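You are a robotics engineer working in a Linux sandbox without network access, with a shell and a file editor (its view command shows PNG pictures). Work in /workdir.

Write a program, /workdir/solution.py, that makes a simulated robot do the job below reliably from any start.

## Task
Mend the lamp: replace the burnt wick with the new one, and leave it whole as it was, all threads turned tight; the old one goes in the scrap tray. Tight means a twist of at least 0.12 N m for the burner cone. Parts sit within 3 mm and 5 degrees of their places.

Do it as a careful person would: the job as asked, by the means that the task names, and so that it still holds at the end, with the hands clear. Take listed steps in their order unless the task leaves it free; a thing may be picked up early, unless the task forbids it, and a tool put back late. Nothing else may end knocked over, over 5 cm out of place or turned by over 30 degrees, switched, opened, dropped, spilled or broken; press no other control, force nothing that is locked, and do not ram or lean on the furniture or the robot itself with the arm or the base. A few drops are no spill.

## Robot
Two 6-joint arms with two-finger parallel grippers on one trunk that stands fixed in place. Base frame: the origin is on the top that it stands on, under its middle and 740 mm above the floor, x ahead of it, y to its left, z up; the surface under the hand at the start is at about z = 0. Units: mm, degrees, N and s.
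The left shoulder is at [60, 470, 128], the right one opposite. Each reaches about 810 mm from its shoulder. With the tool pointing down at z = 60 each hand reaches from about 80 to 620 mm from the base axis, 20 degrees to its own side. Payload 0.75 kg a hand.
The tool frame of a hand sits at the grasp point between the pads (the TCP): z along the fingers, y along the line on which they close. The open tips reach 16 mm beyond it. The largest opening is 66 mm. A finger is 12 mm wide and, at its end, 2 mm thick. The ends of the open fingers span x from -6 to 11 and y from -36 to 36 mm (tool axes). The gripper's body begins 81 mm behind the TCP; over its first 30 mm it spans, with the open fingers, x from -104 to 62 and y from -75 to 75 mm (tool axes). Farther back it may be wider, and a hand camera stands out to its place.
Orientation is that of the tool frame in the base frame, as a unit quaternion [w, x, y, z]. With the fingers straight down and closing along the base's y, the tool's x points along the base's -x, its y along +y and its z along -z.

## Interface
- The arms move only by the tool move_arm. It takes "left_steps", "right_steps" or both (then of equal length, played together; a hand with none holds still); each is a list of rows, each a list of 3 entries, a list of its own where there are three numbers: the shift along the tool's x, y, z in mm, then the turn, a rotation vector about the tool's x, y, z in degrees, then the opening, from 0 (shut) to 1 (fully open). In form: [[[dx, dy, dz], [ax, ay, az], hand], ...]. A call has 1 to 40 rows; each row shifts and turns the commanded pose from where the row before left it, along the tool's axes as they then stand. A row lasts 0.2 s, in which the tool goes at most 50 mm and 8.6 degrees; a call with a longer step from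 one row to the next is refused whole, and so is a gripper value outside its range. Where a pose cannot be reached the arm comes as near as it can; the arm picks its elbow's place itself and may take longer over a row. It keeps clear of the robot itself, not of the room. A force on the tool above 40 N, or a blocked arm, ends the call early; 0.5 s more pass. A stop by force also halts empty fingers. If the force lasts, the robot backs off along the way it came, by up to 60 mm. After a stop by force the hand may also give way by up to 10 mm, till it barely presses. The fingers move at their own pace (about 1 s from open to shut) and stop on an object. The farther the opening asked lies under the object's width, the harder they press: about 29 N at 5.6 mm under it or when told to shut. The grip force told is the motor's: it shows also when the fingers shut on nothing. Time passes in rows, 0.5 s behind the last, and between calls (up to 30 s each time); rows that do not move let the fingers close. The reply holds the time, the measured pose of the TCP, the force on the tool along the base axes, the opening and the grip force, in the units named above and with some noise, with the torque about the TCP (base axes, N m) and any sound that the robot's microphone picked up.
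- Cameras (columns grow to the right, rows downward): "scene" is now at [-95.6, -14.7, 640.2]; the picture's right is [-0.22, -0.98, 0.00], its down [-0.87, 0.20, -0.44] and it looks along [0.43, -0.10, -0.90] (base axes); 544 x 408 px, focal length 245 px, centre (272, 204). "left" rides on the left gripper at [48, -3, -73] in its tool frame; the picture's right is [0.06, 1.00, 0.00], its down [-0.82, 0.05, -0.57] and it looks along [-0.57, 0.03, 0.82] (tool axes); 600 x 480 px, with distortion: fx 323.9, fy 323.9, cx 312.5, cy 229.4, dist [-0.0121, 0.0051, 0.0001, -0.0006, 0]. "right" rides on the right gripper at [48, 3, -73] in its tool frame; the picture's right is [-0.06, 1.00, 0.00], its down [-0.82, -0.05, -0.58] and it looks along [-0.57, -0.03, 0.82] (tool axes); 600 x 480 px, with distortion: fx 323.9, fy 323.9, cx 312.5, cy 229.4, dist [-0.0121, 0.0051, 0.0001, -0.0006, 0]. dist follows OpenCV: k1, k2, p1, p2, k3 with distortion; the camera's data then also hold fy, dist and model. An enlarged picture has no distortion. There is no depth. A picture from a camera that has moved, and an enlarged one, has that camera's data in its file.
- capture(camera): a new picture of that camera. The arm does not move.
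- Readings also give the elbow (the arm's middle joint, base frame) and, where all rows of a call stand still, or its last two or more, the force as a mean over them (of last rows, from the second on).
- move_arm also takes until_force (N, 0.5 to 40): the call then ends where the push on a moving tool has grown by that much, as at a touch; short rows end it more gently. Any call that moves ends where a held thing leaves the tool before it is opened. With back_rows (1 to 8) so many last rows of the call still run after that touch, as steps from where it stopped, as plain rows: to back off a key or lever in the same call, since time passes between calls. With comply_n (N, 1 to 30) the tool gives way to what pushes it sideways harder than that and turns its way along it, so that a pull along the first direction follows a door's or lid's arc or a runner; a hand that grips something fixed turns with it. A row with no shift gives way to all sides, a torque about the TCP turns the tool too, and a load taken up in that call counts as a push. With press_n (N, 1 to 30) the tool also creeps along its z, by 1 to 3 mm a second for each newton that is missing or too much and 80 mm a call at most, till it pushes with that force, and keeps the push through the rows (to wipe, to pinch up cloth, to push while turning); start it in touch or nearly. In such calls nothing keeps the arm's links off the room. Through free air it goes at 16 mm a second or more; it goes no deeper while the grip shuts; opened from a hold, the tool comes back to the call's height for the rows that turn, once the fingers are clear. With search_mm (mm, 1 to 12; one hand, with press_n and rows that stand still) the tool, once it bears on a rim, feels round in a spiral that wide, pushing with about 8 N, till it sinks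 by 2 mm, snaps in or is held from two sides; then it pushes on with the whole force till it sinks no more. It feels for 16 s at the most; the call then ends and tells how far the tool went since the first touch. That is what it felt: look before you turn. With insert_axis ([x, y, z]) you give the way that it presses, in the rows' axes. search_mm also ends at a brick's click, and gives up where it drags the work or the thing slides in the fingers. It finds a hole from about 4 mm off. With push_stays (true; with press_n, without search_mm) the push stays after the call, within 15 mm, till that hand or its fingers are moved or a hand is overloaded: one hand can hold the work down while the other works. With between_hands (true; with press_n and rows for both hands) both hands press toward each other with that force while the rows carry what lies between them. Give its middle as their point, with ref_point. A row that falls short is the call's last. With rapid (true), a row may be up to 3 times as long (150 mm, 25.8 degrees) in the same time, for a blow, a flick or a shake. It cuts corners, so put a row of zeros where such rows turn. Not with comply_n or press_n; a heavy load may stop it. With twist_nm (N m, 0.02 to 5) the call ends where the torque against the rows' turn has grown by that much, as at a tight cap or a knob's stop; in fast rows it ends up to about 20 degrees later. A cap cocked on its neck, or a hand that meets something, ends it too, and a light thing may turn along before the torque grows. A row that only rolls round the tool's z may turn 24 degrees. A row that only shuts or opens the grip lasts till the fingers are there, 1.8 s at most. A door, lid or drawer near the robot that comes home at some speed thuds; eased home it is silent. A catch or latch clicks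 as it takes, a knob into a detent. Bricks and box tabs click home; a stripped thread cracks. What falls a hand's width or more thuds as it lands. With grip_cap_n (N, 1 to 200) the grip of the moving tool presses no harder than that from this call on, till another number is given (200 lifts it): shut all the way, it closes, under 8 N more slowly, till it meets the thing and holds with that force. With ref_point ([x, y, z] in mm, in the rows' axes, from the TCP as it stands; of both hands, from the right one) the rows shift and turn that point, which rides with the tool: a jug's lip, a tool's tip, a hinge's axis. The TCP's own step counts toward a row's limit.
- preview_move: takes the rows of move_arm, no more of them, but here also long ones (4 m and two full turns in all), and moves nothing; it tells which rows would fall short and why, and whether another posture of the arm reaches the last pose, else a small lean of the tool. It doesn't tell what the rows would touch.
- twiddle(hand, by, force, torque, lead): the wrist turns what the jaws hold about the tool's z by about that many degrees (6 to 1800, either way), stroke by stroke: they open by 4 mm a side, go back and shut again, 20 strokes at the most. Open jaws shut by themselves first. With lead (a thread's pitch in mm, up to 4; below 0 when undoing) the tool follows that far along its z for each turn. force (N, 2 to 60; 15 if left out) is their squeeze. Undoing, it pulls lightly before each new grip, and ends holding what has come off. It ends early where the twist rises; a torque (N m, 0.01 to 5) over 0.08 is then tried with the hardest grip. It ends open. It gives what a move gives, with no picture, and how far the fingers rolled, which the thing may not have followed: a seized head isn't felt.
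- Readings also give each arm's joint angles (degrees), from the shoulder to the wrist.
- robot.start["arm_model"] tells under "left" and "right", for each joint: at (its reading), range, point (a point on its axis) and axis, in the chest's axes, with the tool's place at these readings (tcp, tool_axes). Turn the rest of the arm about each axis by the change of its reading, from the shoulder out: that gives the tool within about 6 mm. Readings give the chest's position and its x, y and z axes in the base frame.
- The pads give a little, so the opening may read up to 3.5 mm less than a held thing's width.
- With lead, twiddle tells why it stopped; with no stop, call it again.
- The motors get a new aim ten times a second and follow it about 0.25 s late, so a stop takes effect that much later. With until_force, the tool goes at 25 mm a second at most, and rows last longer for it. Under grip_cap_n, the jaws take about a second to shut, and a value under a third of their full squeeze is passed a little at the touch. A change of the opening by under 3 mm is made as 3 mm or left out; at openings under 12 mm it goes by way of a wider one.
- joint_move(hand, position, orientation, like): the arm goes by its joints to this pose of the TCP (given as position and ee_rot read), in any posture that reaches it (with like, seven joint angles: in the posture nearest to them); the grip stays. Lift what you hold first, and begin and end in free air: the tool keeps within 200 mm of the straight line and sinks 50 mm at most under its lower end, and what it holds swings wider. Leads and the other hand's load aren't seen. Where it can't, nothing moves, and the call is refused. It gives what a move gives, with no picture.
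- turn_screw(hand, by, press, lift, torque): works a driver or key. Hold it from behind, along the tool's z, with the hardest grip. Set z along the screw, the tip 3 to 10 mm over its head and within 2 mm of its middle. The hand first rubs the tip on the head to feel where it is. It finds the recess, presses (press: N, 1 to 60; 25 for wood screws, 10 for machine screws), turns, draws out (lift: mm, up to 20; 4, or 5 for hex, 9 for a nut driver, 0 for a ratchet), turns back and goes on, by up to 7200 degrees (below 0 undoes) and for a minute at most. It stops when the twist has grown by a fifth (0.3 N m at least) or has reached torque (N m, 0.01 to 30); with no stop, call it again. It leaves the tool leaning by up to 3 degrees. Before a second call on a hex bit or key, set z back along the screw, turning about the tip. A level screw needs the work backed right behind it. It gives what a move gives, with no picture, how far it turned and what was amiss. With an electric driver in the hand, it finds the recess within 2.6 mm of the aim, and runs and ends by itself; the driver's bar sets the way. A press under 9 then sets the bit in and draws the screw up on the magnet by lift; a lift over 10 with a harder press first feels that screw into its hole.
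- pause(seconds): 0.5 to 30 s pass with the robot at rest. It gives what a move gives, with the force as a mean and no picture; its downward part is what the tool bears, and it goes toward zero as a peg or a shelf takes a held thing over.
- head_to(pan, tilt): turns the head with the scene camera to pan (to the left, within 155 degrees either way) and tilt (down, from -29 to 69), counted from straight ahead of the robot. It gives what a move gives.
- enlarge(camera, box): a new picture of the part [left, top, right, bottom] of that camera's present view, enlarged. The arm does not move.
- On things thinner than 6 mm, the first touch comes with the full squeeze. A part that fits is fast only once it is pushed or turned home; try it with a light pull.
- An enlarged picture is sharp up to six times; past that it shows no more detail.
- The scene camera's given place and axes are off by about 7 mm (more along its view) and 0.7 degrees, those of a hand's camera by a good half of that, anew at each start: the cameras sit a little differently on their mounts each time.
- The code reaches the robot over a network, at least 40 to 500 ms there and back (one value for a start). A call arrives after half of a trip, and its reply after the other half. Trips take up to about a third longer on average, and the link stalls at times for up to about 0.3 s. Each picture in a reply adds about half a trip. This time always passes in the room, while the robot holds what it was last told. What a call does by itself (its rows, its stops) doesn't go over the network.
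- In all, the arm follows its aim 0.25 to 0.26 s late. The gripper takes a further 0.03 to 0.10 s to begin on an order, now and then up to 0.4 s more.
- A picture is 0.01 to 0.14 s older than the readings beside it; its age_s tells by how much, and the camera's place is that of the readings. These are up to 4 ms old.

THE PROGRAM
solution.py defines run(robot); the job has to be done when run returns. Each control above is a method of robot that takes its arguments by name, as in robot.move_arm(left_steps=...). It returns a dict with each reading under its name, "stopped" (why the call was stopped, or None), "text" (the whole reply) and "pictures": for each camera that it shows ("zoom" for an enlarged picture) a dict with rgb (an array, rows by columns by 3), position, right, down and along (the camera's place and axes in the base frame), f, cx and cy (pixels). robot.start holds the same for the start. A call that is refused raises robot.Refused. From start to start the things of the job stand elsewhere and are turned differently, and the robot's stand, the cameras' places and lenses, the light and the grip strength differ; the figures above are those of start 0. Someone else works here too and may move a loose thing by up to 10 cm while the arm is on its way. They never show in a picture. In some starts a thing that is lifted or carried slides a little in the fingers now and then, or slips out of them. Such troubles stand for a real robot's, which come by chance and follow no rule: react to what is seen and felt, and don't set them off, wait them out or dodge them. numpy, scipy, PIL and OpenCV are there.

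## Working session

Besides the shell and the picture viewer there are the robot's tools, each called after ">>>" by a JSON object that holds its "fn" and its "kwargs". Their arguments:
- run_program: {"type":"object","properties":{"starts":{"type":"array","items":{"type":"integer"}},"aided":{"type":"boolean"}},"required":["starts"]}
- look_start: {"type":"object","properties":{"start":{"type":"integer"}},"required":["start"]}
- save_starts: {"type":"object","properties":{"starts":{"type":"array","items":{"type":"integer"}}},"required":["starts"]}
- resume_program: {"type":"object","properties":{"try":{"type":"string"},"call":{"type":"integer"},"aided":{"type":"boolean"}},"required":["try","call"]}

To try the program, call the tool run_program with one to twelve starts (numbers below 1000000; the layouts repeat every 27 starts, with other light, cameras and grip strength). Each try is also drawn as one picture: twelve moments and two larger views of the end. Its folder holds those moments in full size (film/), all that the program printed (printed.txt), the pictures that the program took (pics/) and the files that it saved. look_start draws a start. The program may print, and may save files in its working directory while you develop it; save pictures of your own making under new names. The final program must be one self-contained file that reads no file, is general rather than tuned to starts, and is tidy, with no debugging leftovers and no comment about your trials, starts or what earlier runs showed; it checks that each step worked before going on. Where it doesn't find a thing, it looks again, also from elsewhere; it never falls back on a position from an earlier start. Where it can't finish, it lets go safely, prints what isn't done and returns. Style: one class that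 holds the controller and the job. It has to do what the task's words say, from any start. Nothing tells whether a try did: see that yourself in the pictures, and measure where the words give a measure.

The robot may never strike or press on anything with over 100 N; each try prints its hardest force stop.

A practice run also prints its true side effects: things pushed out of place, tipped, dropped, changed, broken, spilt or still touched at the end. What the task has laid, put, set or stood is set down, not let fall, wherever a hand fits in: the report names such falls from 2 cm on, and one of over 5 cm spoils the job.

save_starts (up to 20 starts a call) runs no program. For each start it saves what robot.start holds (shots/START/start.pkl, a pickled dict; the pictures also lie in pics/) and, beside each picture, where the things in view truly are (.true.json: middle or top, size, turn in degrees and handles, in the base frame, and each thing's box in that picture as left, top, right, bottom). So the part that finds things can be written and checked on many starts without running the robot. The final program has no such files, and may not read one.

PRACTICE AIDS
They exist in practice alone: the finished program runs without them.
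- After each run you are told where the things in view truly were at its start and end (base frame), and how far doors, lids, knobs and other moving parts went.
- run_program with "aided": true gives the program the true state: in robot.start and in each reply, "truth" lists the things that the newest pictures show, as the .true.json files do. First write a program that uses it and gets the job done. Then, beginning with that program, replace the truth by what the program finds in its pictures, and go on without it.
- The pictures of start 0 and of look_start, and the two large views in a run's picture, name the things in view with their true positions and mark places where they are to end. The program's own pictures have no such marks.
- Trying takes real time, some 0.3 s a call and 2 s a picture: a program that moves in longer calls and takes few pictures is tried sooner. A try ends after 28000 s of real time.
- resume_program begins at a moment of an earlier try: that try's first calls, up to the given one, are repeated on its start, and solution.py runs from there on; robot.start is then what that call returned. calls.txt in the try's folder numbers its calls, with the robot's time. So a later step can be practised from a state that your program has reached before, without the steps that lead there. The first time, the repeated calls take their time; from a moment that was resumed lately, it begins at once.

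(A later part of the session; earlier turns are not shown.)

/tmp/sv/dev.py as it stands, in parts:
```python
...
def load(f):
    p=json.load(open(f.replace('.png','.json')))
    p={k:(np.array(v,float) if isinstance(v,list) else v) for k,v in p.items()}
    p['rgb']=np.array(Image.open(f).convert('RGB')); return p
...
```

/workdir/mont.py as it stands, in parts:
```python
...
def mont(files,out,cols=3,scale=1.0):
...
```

>>> {"fn": "run_program", "kwargs": {"starts": [252,253,254,255,256,257,258,259,260,261,262,263]}}

```text
start 252: the program ran to its end; ended at 707 s after 422 calls; force stops 0; side effects: none; picture: runs/042_start252/film.png
truly, at the start (base frame, mm): blue lamp base middle [101.0, 147.0, 67.0], turned -35.0 degrees; new wick middle [137.0, -14.0, 26.0], turned -173.0 degrees; glass chimney middle [101.0, 147.0, 175.0], turned -35.0 degrees; lamp shade middle [101.0, 147.0, 165.0], turned -35.0 degrees; scrap tray top [181.0, -161.0, 4.0], turned -126.0 degrees; leaflet middle [354.0, 469.0, 133.0], turned -100.0 degrees
truly, at the end (base frame, mm): blue lamp base middle [104.0, 152.0, 67.0], turned -31.0 degrees; glass chimney middle [104.0, 152.0, 175.0], turned -34.0 degrees; lamp shade middle [104.0, 152.0, 165.0], turned -36.0 degrees; burnt wick middle [181.0, -145.0, 12.0], turned 18.0 degrees; scrap tray top [181.0, -161.0, 4.0], turned -126.0 degrees; leaflet middle [354.0, 469.0, 133.0], turned -100.0 degrees; scrap tray middle [181.0, -161.0, 11.0], turned -126.0 degrees
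The lamp is mended and the burnt wick is in the tray.

start 253: the program ran to its end; ended at 807 s after 472 calls; force stops 0; side effects: none; picture: runs/042_start253/film.png
truly, at the start (base frame, mm): blue lamp base middle [201.0, 113.0, 67.0], turned -17.0 degrees; new wick middle [240.0, -69.0, 26.0], turned 114.0 degrees; glass chimney middle [201.0, 113.0, 175.0], turned -17.0 degrees; lamp shade middle [201.0, 113.0, 165.0], turned -17.0 degrees; scrap tray top [166.0, -267.0, 4.0], turned -58.0 degrees; leaflet middle [463.0, 361.0, 133.0], turned -91.0 degrees; scrap tray middle [166.0, -267.0, 11.0], turned -58.0 degrees
truly, at the end (base frame, mm): blue lamp base middle [202.0, 118.0, 67.0], turned -20.0 degrees; glass chimney middle [201.0, 117.0, 175.0], turned -11.0 degrees; lamp shade middle [203.0, 118.0, 165.0], turned 3.0 degrees; burnt wick middle [173.0, -258.0, 12.0], turned 136.0 degrees; scrap tray top [166.0, -267.0, 4.0], turned -58.0 degrees; leaflet middle [463.0, 361.0, 133.0], turned -91.0 degrees; scrap tray middle [166.0, -267.0, 11.0], turned -58.0 degrees
The lamp is mended and the burnt wick is in the tray.

start 254: the program ran to its end; ended at 871 s after 560 calls; force stops 0; side effects: none; picture: runs/042_start254/film.png
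truly, at the start (base frame, mm): blue lamp base middle [213.0, 57.0, 67.0], turned -96.0 degrees; new wick middle [16.0, -134.0, 26.0], turned 87.0 degrees; glass chimney middle [213.0, 57.0, 175.0], turned -96.0 degrees; lamp shade middle [213.0, 57.0, 165.0], turned -96.0 degrees; burner cone middle [213.0, 57.0, 128.0], turned -96.0 degrees; scrap tray top [131.0, -297.0, 4.0], turned -172.0 degrees; leaflet middle [410.0, 315.0, 133.0], turned -86.0 degrees; scrap tray middle [131.0, -297.0, 11.0], turned -172.0 degrees
truly, at the end (base frame, mm): blue lamp base middle [212.0, 65.0, 67.0], turned -98.0 degrees; glass chimney middle [212.0, 66.0, 175.0], turned -104.0 degrees; lamp shade middle [211.0, 64.0, 165.0], turned -86.0 degrees; burnt wick middle [129.0, -297.0, 12.0], turned -71.0 degrees; scrap tray top [131.0, -297.0, 4.0], turned -172.0 degrees; leaflet middle [410.0, 315.0, 133.0], turned -86.0 degrees; scrap tray middle [131.0, -297.0, 11.0], turned -172.0 degrees
The lamp is mended and the burnt wick is in the tray.

start 255: the program ran to its end; ended at 920 s after 504 calls; force stops 0; side effects: none; picture: runs/042_start255/film.png
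truly, at the start (base frame, mm): blue lamp base middle [116.0, 199.0, 67.0], turned -34.0 degrees; new wick middle [271.0, 16.0, 26.0], turned 176.0 degrees; glass chimney middle [116.0, 199.0, 175.0], turned -34.0 degrees; lamp shade middle [116.0, 199.0, 165.0], turned -34.0 degrees; scrap tray top [59.0, -206.0, 4.0], turned -67.0 degrees; leaflet middle [333.0, 273.0, 133.0], turned -93.0 degrees
truly, at the end (base frame, mm): blue lamp base middle [116.0, 205.0, 67.0], turned -34.0 degrees; glass chimney middle [116.0, 205.0, 175.0], turned -34.0 degrees; lamp shade middle [116.0, 204.0, 165.0], turned -25.0 degrees; burnt wick middle [58.0, -187.0, 12.0], turned 6.0 degrees; scrap tray top [59.0, -206.0, 4.0], turned -67.0 degrees; leaflet middle [333.0, 273.0, 133.0], turned -93.0 degrees; scrap tray middle [59.0, -206.0, 11.0], turned -67.0 degrees
The shade has slipped out of the fingers
The shade has slipped out of the fingers
The shade is not where it was
The lamp is mended and the burnt wick is in the tray.

start 256: the program ran to its end; ended at 678 s after 400 calls; force stops 0; side effects: none; picture: runs/042_start256/film.png
truly, at the start (base frame, mm): blue lamp base middle [134.0, 180.0, 67.0], turned -86.0 degrees; new wick middle [112.0, 67.0, 26.0], turned -1.0 degrees; glass chimney middle [134.0, 180.0, 175.0], turned -86.0 degrees; lamp shade middle [134.0, 180.0, 165.0], turned -86.0 degrees; scrap tray top [242.0, -218.0, 4.0], turned -83.0 degrees; leaflet middle [387.0, 381.0, 133.0], turned -101.0 degrees; scrap tray middle [242.0, -218.0, 11.0], turned -83.0 degrees
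truly, at the end (base frame, mm): blue lamp base middle [134.0, 181.0, 67.0], turned -87.0 degrees; glass chimney middle [134.0, 181.0, 175.0], turned -81.0 degrees; lamp shade middle [134.0, 181.0, 165.0], turned -93.0 degrees; burnt wick middle [235.0, -197.0, 12.0], turned -176.0 degrees; scrap tray top [242.0, -218.0, 4.0], turned -83.0 degrees; leaflet middle [387.0, 381.0, 133.0], turned -101.0 degrees; scrap tray middle [242.0, -218.0, 11.0], turned -83.0 degrees
The lamp is mended and the burnt wick is in the tray.

start 257: the program ran to its end; ended at 829 s after 422 calls; force stops 0; side effects: none; picture: runs/042_start257/film.png
truly, at the start (base frame, mm): blue lamp base middle [83.0, 153.0, 67.0], turned -85.0 degrees; new wick middle [206.0, 50.0, 26.0], turned 154.0 degrees; glass chimney middle [83.0, 153.0, 175.0], turned -85.0 degrees; lamp shade middle [83.0, 153.0, 165.0], turned -85.0 degrees; scrap tray top [230.0, -193.0, 4.0], turned -122.0 degrees; leaflet middle [421.0, 439.0, 133.0], turned -93.0 degrees; scrap tray middle [230.0, -193.0, 11.0], turned -122.0 degrees
truly, at the end (base frame, mm): blue lamp base middle [83.0, 155.0, 67.0], turned -88.0 degrees; glass chimney middle [83.0, 156.0, 175.0], turned -89.0 degrees; lamp shade middle [84.0, 154.0, 165.0], turned -90.0 degrees; burnt wick middle [225.0, -174.0, 12.0], turned 35.0 degrees; scrap tray top [230.0, -193.0, 4.0], turned -122.0 degrees; leaflet middle [421.0, 439.0, 133.0], turned -93.0 degrees; scrap tray middle [230.0, -193.0, 11.0], turned -122.0 degrees
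The lamp is mended and the burnt wick is in the tray.

start 258: the program ran to its end; ended at 765 s after 490 calls; force stops 0; side effects: none; picture: runs/042_start258/film.png
truly, at the start (base frame, mm): blue lamp base middle [198.0, 17.0, 67.0], turned -128.0 degrees; new wick middle [114.0, 155.0, 26.0], turned -134.0 degrees; glass chimney middle [198.0, 17.0, 175.0], turned -128.0 degrees; lamp shade middle [198.0, 17.0, 165.0], turned -128.0 degrees; scrap tray top [64.0, -216.0, 4.0], turned -72.0 degrees; scrap tray middle [64.0, -216.0, 11.0], turned -72.0 degrees; leaflet middle [323.0, 488.0, 133.0], turned -110.0 degrees
truly, at the end (base frame, mm): blue lamp base middle [195.0, 25.0, 67.0], turned -127.0 degrees; glass chimney middle [195.0, 25.0, 175.0], turned -129.0 degrees; lamp shade middle [193.0, 24.0, 165.0], turned -169.0 degrees; burnt wick middle [62.0, -196.0, 12.0], turned 172.0 degrees; scrap tray top [64.0, -216.0, 4.0], turned -72.0 degrees; leaflet middle [323.0, 488.0, 133.0], turned -110.0 degrees; scrap tray middle [64.0, -216.0, 11.0], turned -72.0 degrees
The lamp is mended and the burnt wick is in the tray.

start 259: the program ran to its end; ended at 868 s after 517 calls; force stops 0; side effects: none; picture: runs/042_start259/film.png
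truly, at the start (base frame, mm): blue lamp base middle [228.0, 116.0, 67.0], turned -74.0 degrees; new wick middle [165.0, -56.0, 26.0], turned 150.0 degrees; glass chimney middle [228.0, 116.0, 175.0], turned -74.0 degrees; lamp shade middle [228.0, 116.0, 165.0], turned -74.0 degrees; burner cone middle [228.0, 116.0, 128.0], turned -74.0 degrees; scrap tray top [229.0, -239.0, 4.0], turned -84.0 degrees; leaflet middle [338.0, 467.0, 133.0], turned -89.0 degrees; scrap tray middle [229.0, -239.0, 11.0], turned -84.0 degrees
truly, at the end (base frame, mm): blue lamp base middle [226.0, 119.0, 67.0], turned -77.0 degrees; glass chimney middle [227.0, 120.0, 175.0], turned -74.0 degrees; lamp shade middle [227.0, 119.0, 165.0], turned -68.0 degrees; burnt wick middle [240.0, -224.0, 12.0], turned -43.0 degrees; scrap tray top [229.0, -239.0, 4.0], turned -84.0 degrees; leaflet middle [338.0, 467.0, 133.0], turned -89.0 degrees; scrap tray middle [229.0, -239.0, 11.0], turned -84.0 degrees
The cone is not where it was
The lamp is mended and the burnt wick is in the tray.

start 260: the program ran to its end; ended at 796 s after 421 calls; force stops 0; side effects: none; picture: runs/042_start260/film.png
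truly, at the start (base frame, mm): blue lamp base middle [150.0, 156.0, 67.0], turned -91.0 degrees; new wick middle [113.0, -13.0, 26.0], turned 31.0 degrees; glass chimney middle [150.0, 156.0, 175.0], turned -91.0 degrees; lamp shade middle [150.0, 156.0, 165.0], turned -91.0 degrees; scrap tray top [139.0, -228.0, 4.0], turned -100.0 degrees; leaflet middle [442.0, 455.0, 133.0], turned -103.0 degrees; scrap tray middle [139.0, -228.0, 11.0], turned -100.0 degrees
truly, at the end (base frame, mm): blue lamp base middle [148.0, 160.0, 67.0], turned -89.0 degrees; glass chimney middle [148.0, 161.0, 175.0], turned -86.0 degrees; lamp shade middle [149.0, 161.0, 165.0], turned -85.0 degrees; burnt wick middle [139.0, -219.0, 12.0], turned 93.0 degrees; scrap tray top [139.0, -228.0, 4.0], turned -100.0 degrees; leaflet middle [442.0, 455.0, 133.0], turned -103.0 degrees; scrap tray middle [139.0, -228.0, 11.0], turned -100.0 degrees
The shade is not where it was
The lamp is mended and the burnt wick is in the tray.

start 261: the program ran to its end; ended at 702 s after 433 calls; force stops 0; side effects: none; picture: runs/042_start261/film.png
truly, at the start (base frame, mm): blue lamp base middle [219.0, 74.0, 67.0], turned -119.0 degrees; new wick middle [71.0, 133.0, 26.0], turned 14.0 degrees; glass chimney middle [219.0, 74.0, 175.0], turned -119.0 degrees; lamp shade middle [219.0, 74.0, 165.0], turned -119.0 degrees; scrap tray top [219.0, -184.0, 4.0], turned -119.0 degrees; leaflet middle [305.0, 384.0, 133.0], turned -90.0 degrees; scrap tray middle [219.0, -184.0, 11.0], turned -119.0 degrees
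truly, at the end (base frame, mm): blue lamp base middle [211.0, 79.0, 67.0], turned -119.0 degrees; glass chimney middle [211.0, 80.0, 175.0], turned -143.0 degrees; lamp shade middle [211.0, 79.0, 165.0], turned -129.0 degrees; burnt wick middle [210.0, -167.0, 12.0], turned -169.0 degrees; scrap tray top [219.0, -184.0, 4.0], turned -119.0 degrees; leaflet middle [305.0, 384.0, 133.0], turned -90.0 degrees; scrap tray middle [219.0, -184.0, 11.0], turned -119.0 degrees
The lamp is mended and the burnt wick is in the tray.

start 262: the program ran to its end; ended at 731 s after 449 calls; force stops 0; side effects: none; picture: runs/042_start262/film.png
truly, at the start (base frame, mm): blue lamp base middle [138.0, 105.0, 67.0], turned -51.0 degrees; new wick middle [272.0, 1.0, 26.0], turned -12.0 degrees; glass chimney middle [138.0, 105.0, 175.0], turned -51.0 degrees; lamp shade middle [138.0, 105.0, 165.0], turned -51.0 degrees; scrap tray top [212.0, -215.0, 4.0], turned -125.0 degrees; leaflet middle [332.0, 464.0, 133.0], turned -77.0 degrees; scrap tray middle [212.0, -215.0, 11.0], turned -125.0 degrees
truly, at the end (base frame, mm): blue lamp base middle [138.0, 111.0, 67.0], turned -51.0 degrees; glass chimney middle [137.0, 112.0, 175.0], turned -62.0 degrees; lamp shade middle [139.0, 113.0, 165.0], turned -155.0 degrees; burnt wick middle [211.0, -205.0, 12.0], turned 28.0 degrees; scrap tray top [212.0, -215.0, 4.0], turned -125.0 degrees; leaflet middle [332.0, 464.0, 133.0], turned -77.0 degrees; scrap tray middle [212.0, -215.0, 11.0], turned -125.0 degrees
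The shade is not where it was
The lamp is mended and the burnt wick is in the tray.

start 263: the program ran to its end; ended at 907 s after 489 calls; force stops 0; side effects: none; picture: runs/042_start263/film.png
truly, at the start (base frame, mm): blue lamp base middle [188.0, -4.0, 67.0], turned -59.0 degrees; new wick middle [173.0, 135.0, 26.0], turned -91.0 degrees; glass chimney middle [188.0, -4.0, 175.0], turned -59.0 degrees; lamp shade middle [188.0, -4.0, 165.0], turned -59.0 degrees; scrap tray top [122.0, -192.0, 4.0], turned -82.0 degrees; scrap tray middle [122.0, -192.0, 11.0], turned -82.0 degrees
truly, at the end (base frame, mm): blue lamp base middle [184.0, -8.0, 67.0], turned -66.0 degrees; new wick middle [184.0, -8.0, 126.0], turned -123.0 degrees; glass chimney middle [184.0, -8.0, 175.0], turned -50.0 degrees; lamp shade middle [183.0, -8.0, 165.0], turned -55.0 degrees; burner cone middle [184.0, -8.0, 128.0], turned 139.0 degrees; burnt wick middle [107.0, -187.0, 12.0], turned 83.0 degrees; scrap tray top [122.0, -192.0, 4.0], turned -82.0 degrees; leaflet middle [331.0, 515.0, 133.0], turned -87.0 degrees; scrap tray middle [122.0, -192.0, 11.0], turned -82.0 degrees
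The chimney has slipped out of the fingers
The lamp is mended and the burnt wick is in the tray.
```

```bash
cd /workdir; ls runs/042_start255 runs/042_start255/film; cat mont.py | head -30; python3 -c "
from PIL import Image
import glob
for f in sorted(glob.glob('runs/042_start255/film/*'))[-3:]: print(f, Image.open(f).size)
print(Image.open('runs/042_start255/film.png').size)"
```

```text
runs/042_start255:
calls.txt
film
film.png
pics
printed.txt
solution.py

runs/042_start255/film:
00_0s.png
01_58s.png
02_82s.png
03_116s.png
04_170s.png
05_240s.png
06_299s.png
07_412s.png
08_567s.png
09_739s.png
10_822s.png
11_920s.png
import sys
from PIL import Image, ImageDraw
def mont(files,out,cols=3,scale=1.0):
    ims=[Image.open(f).convert('RGB') for f in files]
    ims=[i.resize((int(i.width*scale),int(i.height*scale)),Image.LANCZOS) for i in ims]
    w=max(i.width for i in ims);h=max(i.height for i in ims)
    rows=(len(ims)+cols-1)//cols
    m=Image.new('RGB',(w*min(cols,len(ims)),h*rows))
    for k,i in enumerate(ims):
        ImageDraw.Draw(i).text((2,2),'/'.join(files[k].split('/')[-3:]).replace('/pics',''),fill=(255,255,0))
        m.paste(i,(w*(k%cols),h*(k//cols)))
    m.save(out)
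if __name__=='__main__':
    mont(sys.argv[4:],sys.argv[1],int(sys.argv[2]),float(sys.argv[3]))
runs/042_start255/film/09_739s.png (640, 400)
runs/042_start255/film/10_822s.png (640, 400)
runs/042_start255/film/11_920s.png (640, 400)
(1280, 1000)
```

View /workdir/runs/042_start255/film.png

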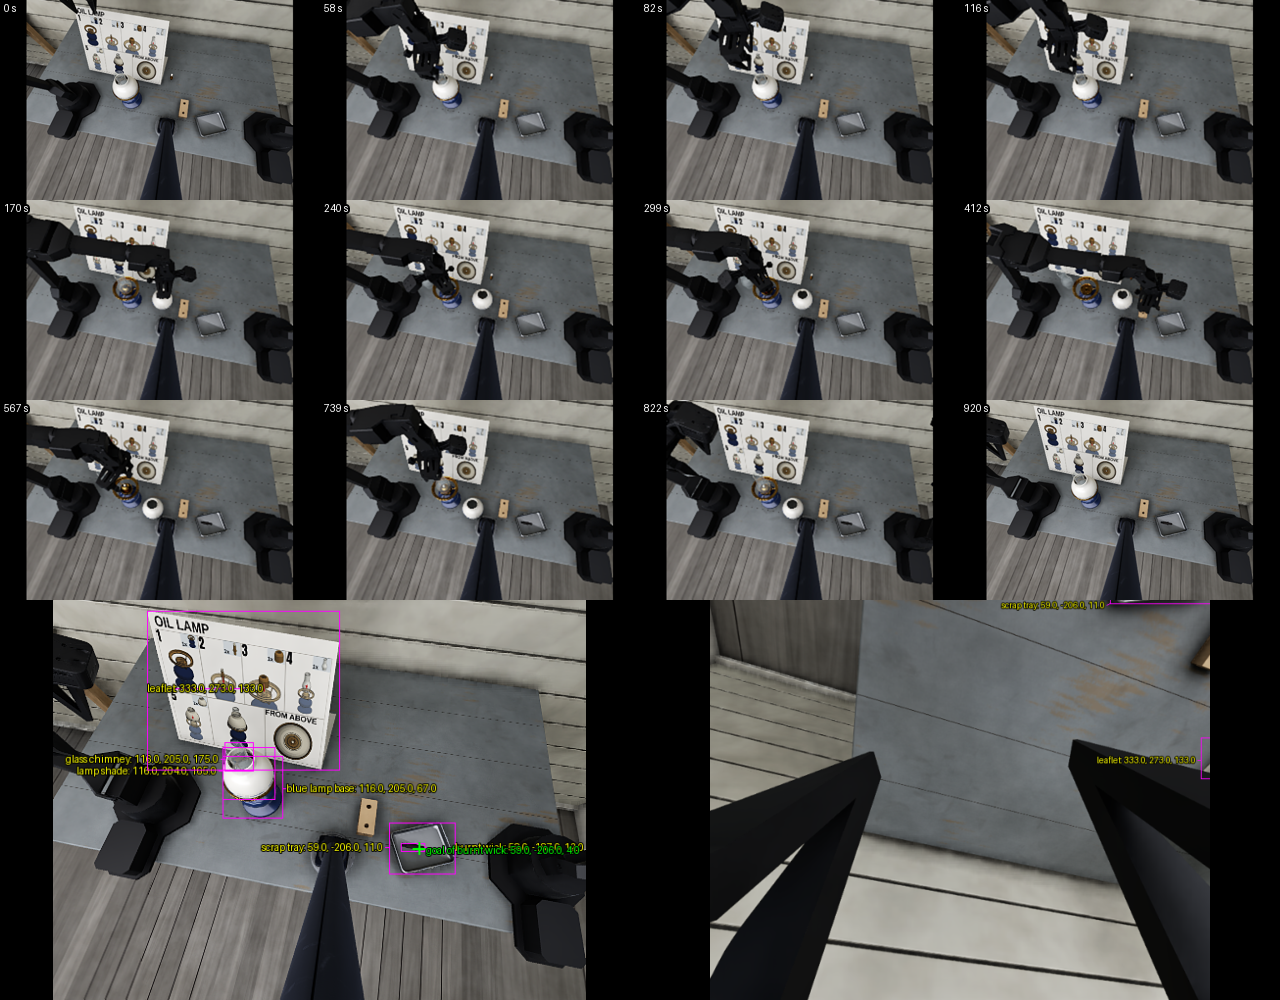

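```bash
cd /workdir && python3 - <<'E'
import glob
from PIL import Image, ImageDraw
fs=[sorted(glob.glob(f'runs/042_start{s}/pics/*.png'))[-4] for s in range(252,264)]
from mont import mont
mont(fs,'v.png',4,0.75)
E
```

```text
(no output)
```

View /workdir/v.png

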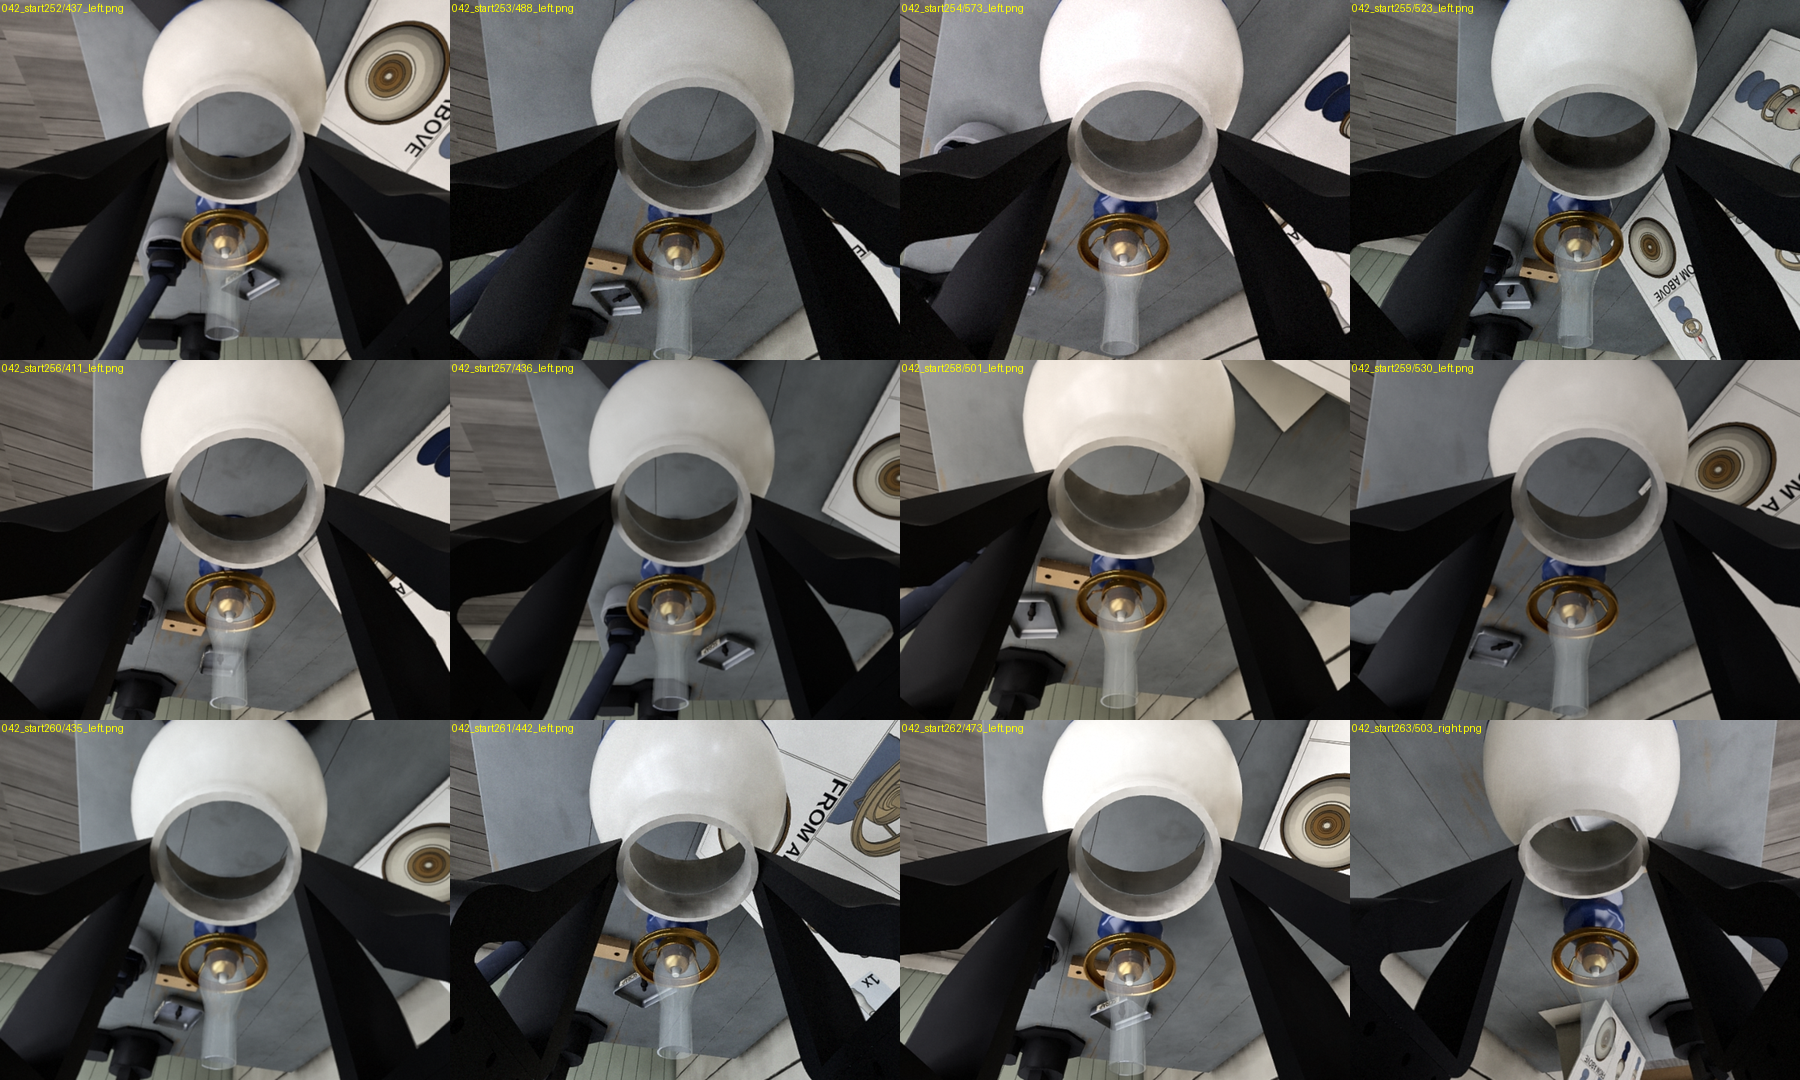

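>>> {"fn": "run_program", "kwargs": {"starts": [264,265,266,267,268,269,270,271,272,273,274,275]}}

```text
start 264: the program ran to its end; ended at 769 s after 445 calls; force stops 0; side effects: none; picture: runs/043_start264/film.png
truly, at the start (base frame, mm): blue lamp base middle [121.0, 164.0, 67.0], turned -72.0 degrees; new wick middle [233.0, 49.0, 26.0], turned 55.0 degrees; glass chimney middle [121.0, 164.0, 175.0], turned -72.0 degrees; lamp shade middle [121.0, 164.0, 165.0], turned -72.0 degrees; scrap tray top [5.0, -155.0, 4.0], turned -116.0 degrees; leaflet middle [327.0, 481.0, 133.0], turned -86.0 degrees
truly, at the end (base frame, mm): blue lamp base middle [122.0, 169.0, 67.0], turned -73.0 degrees; glass chimney middle [122.0, 170.0, 175.0], turned -72.0 degrees; lamp shade middle [122.0, 170.0, 165.0], turned -63.0 degrees; burnt wick middle [1.0, -158.0, 12.0], turned 96.0 degrees; scrap tray top [5.0, -155.0, 4.0], turned -116.0 degrees; leaflet middle [327.0, 481.0, 133.0], turned -86.0 degrees
The lamp is mended and the burnt wick is in the tray.

start 265: the program ran to its end; ended at 683 s after 421 calls; force stops 0; side effects: none; picture: runs/043_start265/film.png
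truly, at the start (base frame, mm): blue lamp base middle [65.0, 137.0, 67.0], turned -97.0 degrees; new wick middle [211.0, 74.0, 26.0], turned 94.0 degrees; glass chimney middle [65.0, 137.0, 175.0], turned -97.0 degrees; lamp shade middle [65.0, 137.0, 165.0], turned -97.0 degrees; scrap tray top [160.0, -211.0, 4.0], turned 153.0 degrees; leaflet middle [414.0, 407.0, 133.0], turned -109.0 degrees; scrap tray middle [160.0, -211.0, 11.0], turned 153.0 degrees
truly, at the end (base frame, mm): blue lamp base middle [63.0, 140.0, 67.0], turned -98.0 degrees; glass chimney middle [62.0, 140.0, 175.0], turned -99.0 degrees; lamp shade middle [63.0, 139.0, 165.0], turned -99.0 degrees; burner cone middle [63.0, 140.0, 128.0], turned 130.0 degrees; burnt wick middle [152.0, -194.0, 12.0], turned 160.0 degrees; scrap tray top [160.0, -211.0, 4.0], turned 153.0 degrees; leaflet middle [414.0, 407.0, 133.0], turned -109.0 degrees; scrap tray middle [160.0, -211.0, 11.0], turned 153.0 degrees
The lamp is mended and the burnt wick is in the tray.

start 266: the program ran to its end; ended at 808 s after 468 calls; force stops 0; side effects: none; picture: runs/043_start266/film.png
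truly, at the start (base frame, mm): blue lamp base middle [229.0, 91.0, 67.0], turned -35.0 degrees; new wick middle [114.0, 136.0, 26.0], turned -9.0 degrees; glass chimney middle [229.0, 91.0, 175.0], turned -35.0 degrees; lamp shade middle [229.0, 91.0, 165.0], turned -35.0 degrees; burner cone middle [229.0, 91.0, 128.0], turned -35.0 degrees; scrap tray top [245.0, -206.0, 4.0], turned -103.0 degrees; leaflet middle [350.0, 428.0, 133.0], turned -91.0 degrees; scrap tray middle [245.0, -206.0, 11.0], turned -103.0 degrees
truly, at the end (base frame, mm): blue lamp base middle [222.0, 97.0, 67.0], turned -38.0 degrees; glass chimney middle [221.0, 97.0, 175.0], turned -30.0 degrees; lamp shade middle [222.0, 96.0, 165.0], turned -79.0 degrees; burnt wick middle [242.0, -192.0, 12.0], turned 20.0 degrees; scrap tray top [245.0, -206.0, 4.0], turned -103.0 degrees; leaflet middle [350.0, 428.0, 133.0], turned -91.0 degrees; scrap tray middle [245.0, -206.0, 11.0], turned -103.0 degrees
The lamp is mended and the burnt wick is in the tray.

start 267: the program ran to its end; ended at 708 s after 417 calls; force stops 0; side effects: none; picture: runs/043_start267/film.png
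truly, at the start (base frame, mm): blue lamp base middle [56.0, 138.0, 67.0], turned -108.0 degrees; new wick middle [111.0, -9.0, 26.0], turned -105.0 degrees; glass chimney middle [56.0, 138.0, 175.0], turned -108.0 degrees; lamp shade middle [56.0, 138.0, 165.0], turned -108.0 degrees; burner cone middle [56.0, 138.0, 128.0], turned -108.0 degrees; scrap tray top [220.0, -111.0, 4.0], turned -104.0 degrees; leaflet middle [327.0, 295.0, 133.0], turned -71.0 degrees
truly, at the end (base frame, mm): blue lamp base middle [56.0, 140.0, 67.0], turned -108.0 degrees; glass chimney middle [55.0, 140.0, 175.0], turned -91.0 degrees; lamp shade middle [56.0, 140.0, 165.0], turned -123.0 degrees; burner cone middle [56.0, 140.0, 128.0], turned 107.0 degrees; burnt wick middle [216.0, -90.0, 12.0], turned 172.0 degrees; scrap tray top [220.0, -111.0, 4.0], turned -104.0 degrees; leaflet middle [327.0, 295.0, 133.0], turned -71.0 degrees
The lamp is mended and the burnt wick is in the tray.

start 268: the program ran to its end; ended at 723 s after 419 calls; force stops 0; side effects: none; picture: runs/043_start268/film.png
truly, at the start (base frame, mm): blue lamp base middle [168.0, 216.0, 67.0], turned -101.0 degrees; new wick middle [125.0, -105.0, 26.0], turned -44.0 degrees; glass chimney middle [168.0, 216.0, 175.0], turned -101.0 degrees; lamp shade middle [168.0, 216.0, 165.0], turned -101.0 degrees; scrap tray top [65.0, -239.0, 4.0], turned -110.0 degrees; leaflet middle [396.0, 444.0, 133.0], turned -77.0 degrees
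truly, at the end (base frame, mm): blue lamp base middle [162.0, 218.0, 67.0], turned -100.0 degrees; glass chimney middle [163.0, 218.0, 175.0], turned -94.0 degrees; lamp shade middle [161.0, 217.0, 165.0], turned -92.0 degrees; burnt wick middle [66.0, -225.0, 12.0], turned 168.0 degrees; scrap tray top [65.0, -239.0, 4.0], turned -110.0 degrees; leaflet middle [396.0, 444.0, 133.0], turned -77.0 degrees; scrap tray middle [65.0, -239.0, 11.0], turned -110.0 degrees
The lamp is mended and the burnt wick is in the tray.

start 269: the program ran to its end; ended at 769 s after 491 calls; force stops 0; side effects: none; picture: runs/043_start269/film.png
truly, at the start (base frame, mm): blue lamp base middle [190.0, 59.0, 67.0], turned -137.0 degrees; new wick middle [177.0, -66.0, 26.0], turned 72.0 degrees; glass chimney middle [190.0, 59.0, 175.0], turned -137.0 degrees; lamp shade middle [190.0, 59.0, 165.0], turned -137.0 degrees; scrap tray top [200.0, -174.0, 4.0], turned -63.0 degrees; scrap tray middle [200.0, -174.0, 11.0], turned -63.0 degrees; leaflet middle [382.0, 422.0, 133.0], turned -77.0 degrees
truly, at the end (base frame, mm): blue lamp base middle [189.0, 63.0, 67.0], turned -144.0 degrees; glass chimney middle [188.0, 63.0, 175.0], turned -133.0 degrees; lamp shade middle [188.0, 61.0, 165.0], turned -132.0 degrees; burnt wick middle [195.0, -155.0, 12.0], turned -168.0 degrees; scrap tray top [200.0, -174.0, 4.0], turned -63.0 degrees; leaflet middle [382.0, 422.0, 133.0], turned -77.0 degrees; scrap tray middle [200.0, -174.0, 11.0], turned -63.0 degrees
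The lamp is mended and the burnt wick is in the tray.

start 270: the program ran to its end; ended at 987 s after 470 calls; force stops 1, the hardest at 40 N; side effects: none; picture: runs/043_start270/film.png
truly, at the start (base frame, mm): blue lamp base middle [213.0, 139.0, 67.0], turned -74.0 degrees; new wick middle [212.0, -83.0, 26.0], turned 77.0 degrees; glass chimney middle [213.0, 139.0, 175.0], turned -74.0 degrees; lamp shade middle [213.0, 139.0, 165.0], turned -74.0 degrees; scrap tray top [31.0, -156.0, 4.0], turned -64.0 degrees; leaflet middle [300.0, 490.0, 133.0], turned -70.0 degrees
truly, at the end (base frame, mm): blue lamp base middle [212.0, 144.0, 67.0], turned -73.0 degrees; glass chimney middle [212.0, 145.0, 175.0], turned -74.0 degrees; lamp shade middle [211.0, 143.0, 165.0], turned -89.0 degrees; burnt wick middle [40.0, -152.0, 12.0], turned 74.0 degrees; scrap tray top [31.0, -156.0, 4.0], turned -64.0 degrees; leaflet middle [300.0, 490.0, 133.0], turned -70.0 degrees
The lamp or something else has stopped the left hand
The shade is not where it was
The lamp is mended and the burnt wick is in the tray.

start 271: the program ran to its end; ended at 782 s after 427 calls; force stops 0; side effects: none; picture: runs/043_start271/film.png
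truly, at the start (base frame, mm): blue lamp base middle [57.0, 189.0, 67.0], turned -103.0 degrees; new wick middle [158.0, 69.0, 26.0], turned 9.0 degrees; glass chimney middle [57.0, 189.0, 175.0], turned -103.0 degrees; lamp shade middle [57.0, 189.0, 165.0], turned -103.0 degrees; scrap tray top [231.0, -233.0, 4.0], turned -129.0 degrees; leaflet middle [333.0, 275.0, 133.0], turned -94.0 degrees; scrap tray middle [231.0, -233.0, 11.0], turned -129.0 degrees
truly, at the end (base frame, mm): blue lamp base middle [59.0, 191.0, 67.0], turned -105.0 degrees; glass chimney middle [59.0, 191.0, 175.0], turned -104.0 degrees; lamp shade middle [60.0, 190.0, 165.0], turned -106.0 degrees; burnt wick middle [245.0, -224.0, 12.0], turned -107.0 degrees; scrap tray top [231.0, -233.0, 4.0], turned -129.0 degrees; leaflet middle [333.0, 275.0, 133.0], turned -94.0 degrees; scrap tray middle [231.0, -233.0, 11.0], turned -129.0 degrees
The lamp is mended and the burnt wick is in the tray.

start 272: the program ran to its end; ended at 668 s after 412 calls; force stops 0; side effects: none; picture: runs/043_start272/film.png
truly, at the start (base frame, mm): blue lamp base middle [104.0, 139.0, 67.0], turned -147.0 degrees; new wick middle [262.0, -55.0, 26.0], turned 27.0 degrees; glass chimney middle [104.0, 139.0, 175.0], turned -147.0 degrees; lamp shade middle [104.0, 139.0, 165.0], turned -147.0 degrees; scrap tray top [40.0, -208.0, 4.0], turned -119.0 degrees; leaflet middle [454.0, 420.0, 133.0], turned -97.0 degrees
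truly, at the end (base frame, mm): blue lamp base middle [103.0, 142.0, 67.0], turned -149.0 degrees; glass chimney middle [103.0, 142.0, 175.0], turned -139.0 degrees; lamp shade middle [102.0, 141.0, 165.0], turned -153.0 degrees; burnt wick middle [42.0, -189.0, 12.0], turned 176.0 degrees; scrap tray top [40.0, -209.0, 4.0], turned -119.0 degrees; leaflet middle [454.0, 420.0, 133.0], turned -97.0 degrees; scrap tray middle [40.0, -209.0, 11.0], turned -119.0 degrees
The lamp is mended and the burnt wick is in the tray.

start 273: the program ran to its end; ended at 762 s after 420 calls; force stops 0; side effects: none; picture: runs/043_start273/film.png
truly, at the start (base frame, mm): blue lamp base middle [160.0, 154.0, 67.0], turned -29.0 degrees; new wick middle [121.0, -37.0, 26.0], turned 77.0 degrees; glass chimney middle [160.0, 154.0, 175.0], turned -29.0 degrees; lamp shade middle [160.0, 154.0, 165.0], turned -29.0 degrees; scrap tray top [195.0, -222.0, 4.0], turned -101.0 degrees; leaflet middle [457.0, 319.0, 133.0], turned -102.0 degrees; scrap tray middle [195.0, -222.0, 11.0], turned -101.0 degrees
truly, at the end (base frame, mm): blue lamp base middle [157.0, 161.0, 67.0], turned -33.0 degrees; glass chimney middle [156.0, 162.0, 175.0], turned -24.0 degrees; lamp shade middle [156.0, 163.0, 165.0], turned -24.0 degrees; burnt wick middle [201.0, -220.0, 12.0], turned 17.0 degrees; scrap tray top [195.0, -223.0, 4.0], turned -101.0 degrees; leaflet middle [457.0, 319.0, 133.0], turned -102.0 degrees; scrap tray middle [195.0, -223.0, 11.0], turned -101.0 degrees
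The lamp is mended and the burnt wick is in the tray.

start 274: the program ran to its end; ended at 849 s after 434 calls; force stops 0; side effects: none; picture: runs/043_start274/film.png
truly, at the start (base frame, mm): blue lamp base middle [17.0, 138.0, 67.0], turned -91.0 degrees; new wick middle [138.0, -140.0, 8.0], turned -3.0 degrees; glass chimney middle [17.0, 138.0, 175.0], turned -91.0 degrees; lamp shade middle [17.0, 138.0, 165.0], turned -91.0 degrees; scrap tray top [195.0, 175.0, 4.0], turned -176.0 degrees; leaflet middle [445.0, 413.0, 133.0], turned -76.0 degrees; scrap tray middle [195.0, 175.0, 11.0], turned -176.0 degrees
truly, at the end (base frame, mm): blue lamp base middle [16.0, 139.0, 67.0], turned -91.0 degrees; glass chimney middle [16.0, 139.0, 175.0], turned -99.0 degrees; lamp shade middle [15.0, 139.0, 165.0], turned -78.0 degrees; burnt wick middle [192.0, 179.0, 12.0], turned 83.0 degrees; scrap tray top [195.0, 175.0, 4.0], turned -176.0 degrees; leaflet middle [445.0, 413.0, 133.0], turned -76.0 degrees; scrap tray middle [195.0, 175.0, 11.0], turned -176.0 degrees
The lamp is mended and the burnt wick is in the tray.

start 275: the program ran to its end; ended at 802 s after 448 calls; force stops 0; side effects: none; picture: runs/043_start275/film.png
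truly, at the start (base frame, mm): blue lamp base middle [76.0, 189.0, 67.0], turned -109.0 degrees; new wick middle [263.0, 3.0, 26.0], turned -47.0 degrees; glass chimney middle [76.0, 189.0, 175.0], turned -109.0 degrees; lamp shade middle [76.0, 189.0, 165.0], turned -109.0 degrees; scrap tray top [241.0, -202.0, 4.0], turned -98.0 degrees; leaflet middle [380.0, 457.0, 133.0], turned -85.0 degrees; scrap tray middle [241.0, -202.0, 11.0], turned -98.0 degrees
truly, at the end (base frame, mm): blue lamp base middle [79.0, 197.0, 67.0], turned -108.0 degrees; glass chimney middle [80.0, 197.0, 175.0], turned -83.0 degrees; lamp shade middle [79.0, 197.0, 165.0], turned -113.0 degrees; burnt wick middle [235.0, -181.0, 12.0], turned 132.0 degrees; scrap tray top [241.0, -202.0, 4.0], turned -98.0 degrees; leaflet middle [380.0, 457.0, 133.0], turned -85.0 degrees; scrap tray middle [241.0, -202.0, 11.0], turned -98.0 degrees
The lamp is mended and the burnt wick is in the tray.
```

```bash
cd /workdir; grep -v "move_arm$\|capture$" runs/043_start270/calls.txt | head; ls runs/043_start270/pics | grep png | tr '\n' ' ' | sed 's/.png//g; s/_left/L/g; s/_right/R/g; s/_scene/S/g'; echo; awk '$4=="capture"{printf "%s:%d ",$1,$2}' runs/043_start270/calls.txt
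```

```text
000L 000R 000S 005L 007L 010L 014R 016R 017S 023L 026L 030L 037L 054L 058L 061L 069L 075L 087L 091L 094L 097L 110L 133L 151L 162L 165L 180L 183L 186L 189L 195L 196L 213L 216L 222L 230L 235L 238L 246L 267L 271L 273L 277L 282L 285L 293L 307L 325L 342L 359L 362L 365L 369L 374L 376L 384L 395L 397L 407L 414R 416R 417S 420L 422L 424L 431L 447L 450L 456L 461L 463L 465L 468R 470R 471S 475L 479L 484L 490L 492L 499L 516L 
4:6 6:10 8:13 11:19 13:22 14:23 18:62 21:66 24:72 29:85 42:105 45:112 48:116 54:125 59:137 69:156 72:164 74:167 77:172 88:194 107:239 122:280 132:302 135:310 148:332 151:339 154:343 157:348 162:361 163:361 178:392 181:400 187:408 194:419 199:429 201:434 209:446 229:477 232:485 234:487 238:494 243:509 245:513 253:525 266:545 283:595 298:640 314:676 317:682 320:685 324:692 329:704 331:708 338:719 349:737 351:741 360:754 367:769 369:772 370:773 373:790 375:796 377:800 384:810 399:834 402:841 408:857 412:865 414:868 416:872 419:877 421:880 422:881 426:903 430:908 435:916 440:928 442:936 449:949 466:977 
```

View /workdir/runs/043_start270/film.png

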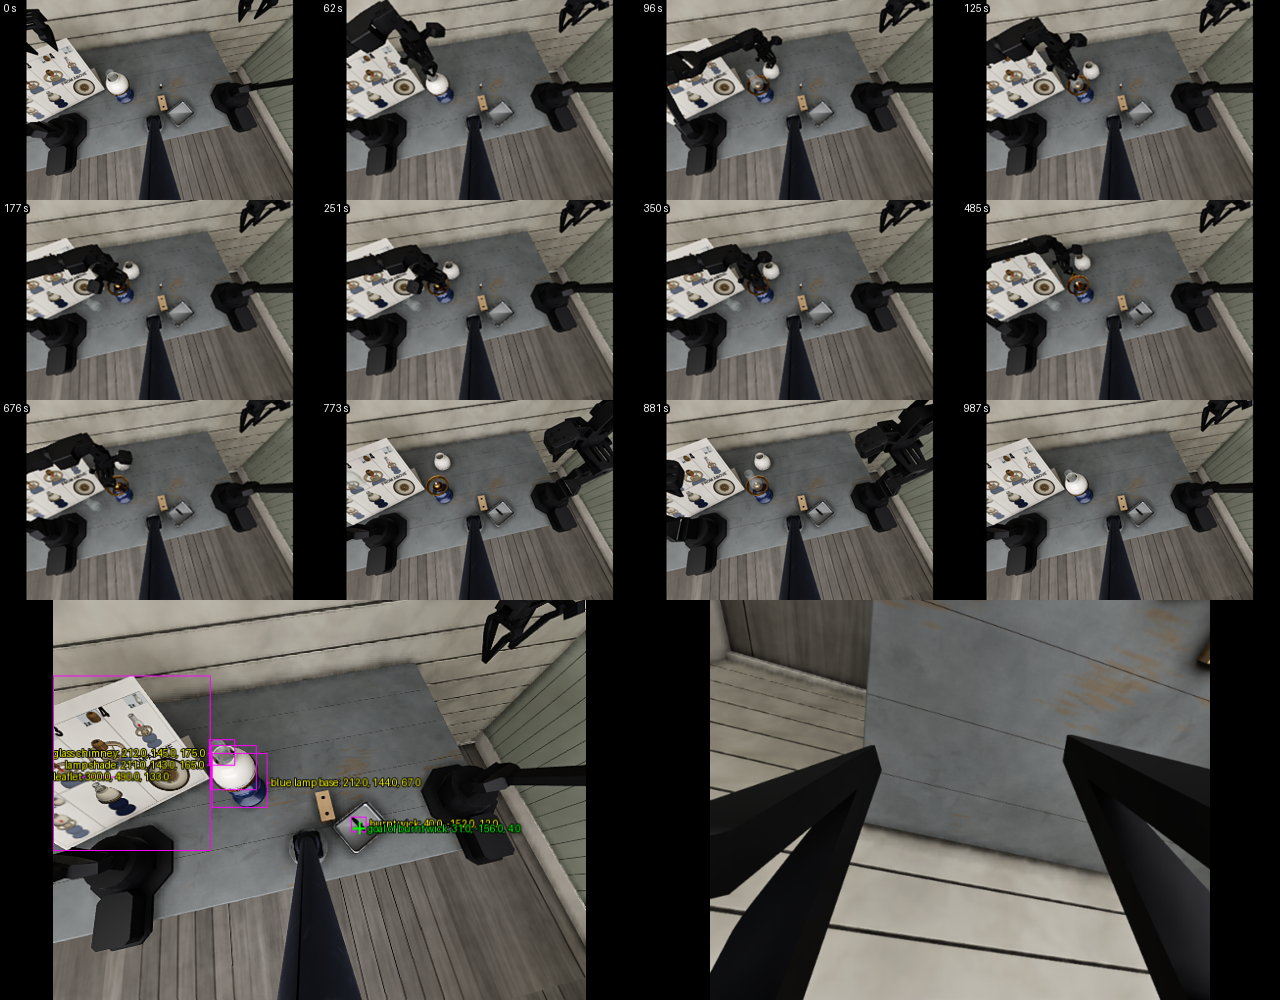

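```bash
cd /workdir && sed -n 331,352p runs/043_start270/calls.txt | awk '{printf "%s:%s%s ",$1,$2,($4=="capture"?"C":"")}'; echo; P=runs/043_start270/pics; python3 mont.py v.png 3 0.8 $P/374_left.png $P/376_left.png $P/384_left.png $P/395_left.png $P/397_left.png $P/431_left.png; for n in 374 376 384 395 397; do python3 -c "
import json;d=json.load(open('$P/${n}_left.json'));print($n,[round(v) for v in d['position']],[round(v,2) for v in d['along']])"; done
```

```text
331:708.2C 332:710.4 333:711.8 334:713.1 335:715.7 336:717.1 337:718.5 338:719.0C 339:721.1 340:722.5 341:723.9 342:725.3 343:726.6 344:728.0 345:729.4 346:730.8 347:733.7 348:736.8 349:737.3C 350:740.6 351:741.0C 352:743.2 
374 [96, 101, 362] [0.3, -0.45, -0.84]
376 [192, 190, 350] [0.31, -0.45, -0.84]
384 [189, 188, 317] [0.31, -0.46, -0.84]
395 [92, 103, 361] [0.31, -0.45, -0.84]
397 [194, 186, 354] [0.29, -0.45, -0.84]
```

View /workdir/v.png

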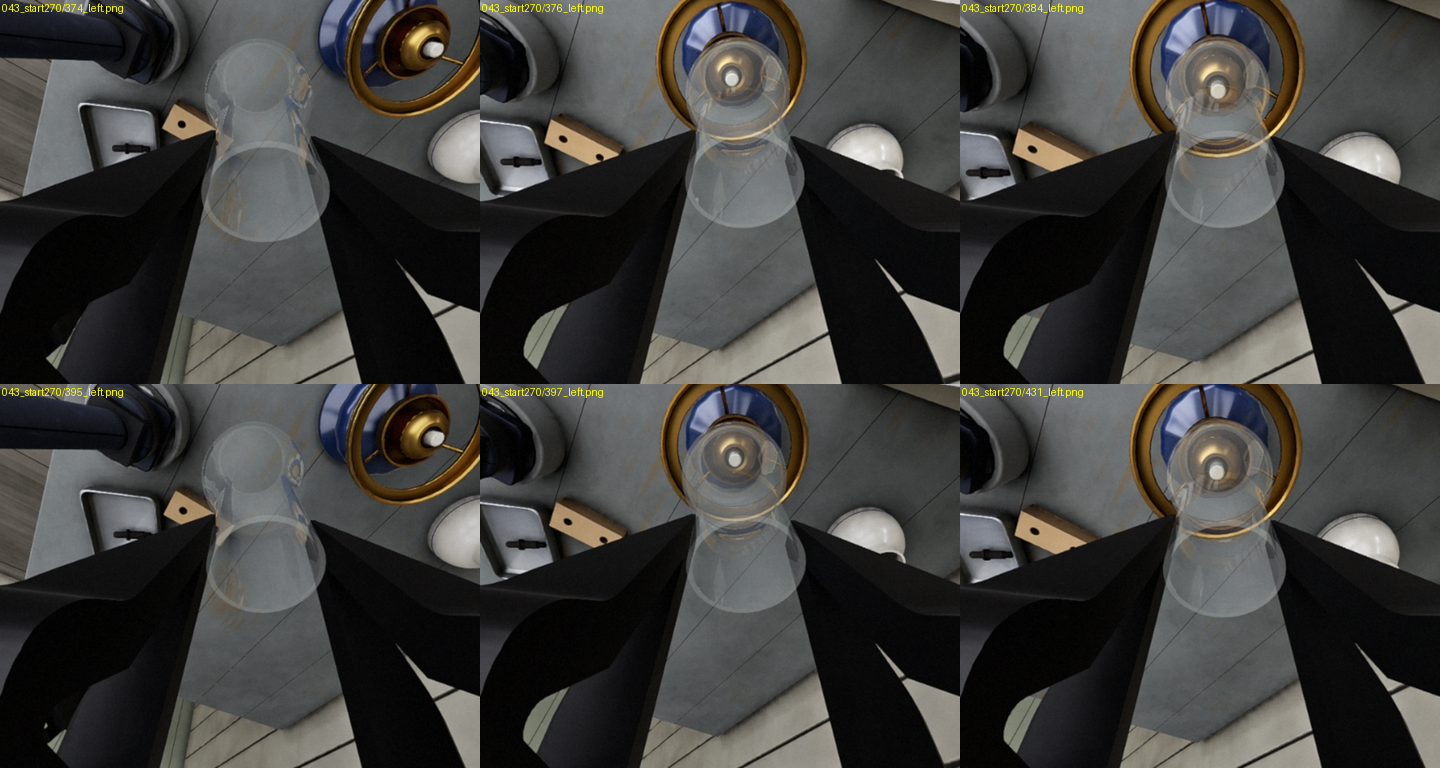

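```bash
cd /workdir && sed -n 351,361p runs/043_start270/calls.txt | awk '{printf "%s:%s%s ",$1,$2,($4=="capture"?"C":"")}'; cat > solution.py <<'E'
def run(robot):
    r = robot.start
    print(r["stopped"], {k: r[k] for k in r if k.startswith("left_")})
    print([l for l in r["text"].splitlines() if not l.startswith(("left_", "right_", "chest", "head"))])
    for t in robot.capture(camera="left").get("truth") or []:
        if "centre" in t: print(t["name"], t["centre"], t["tilt"])
E
```

```text
351:741.0C 352:743.2 353:744.5 354:745.9 355:748.5 356:749.9 357:751.3 358:752.7 359:754.0 360:754.5C 361:756.7 
```

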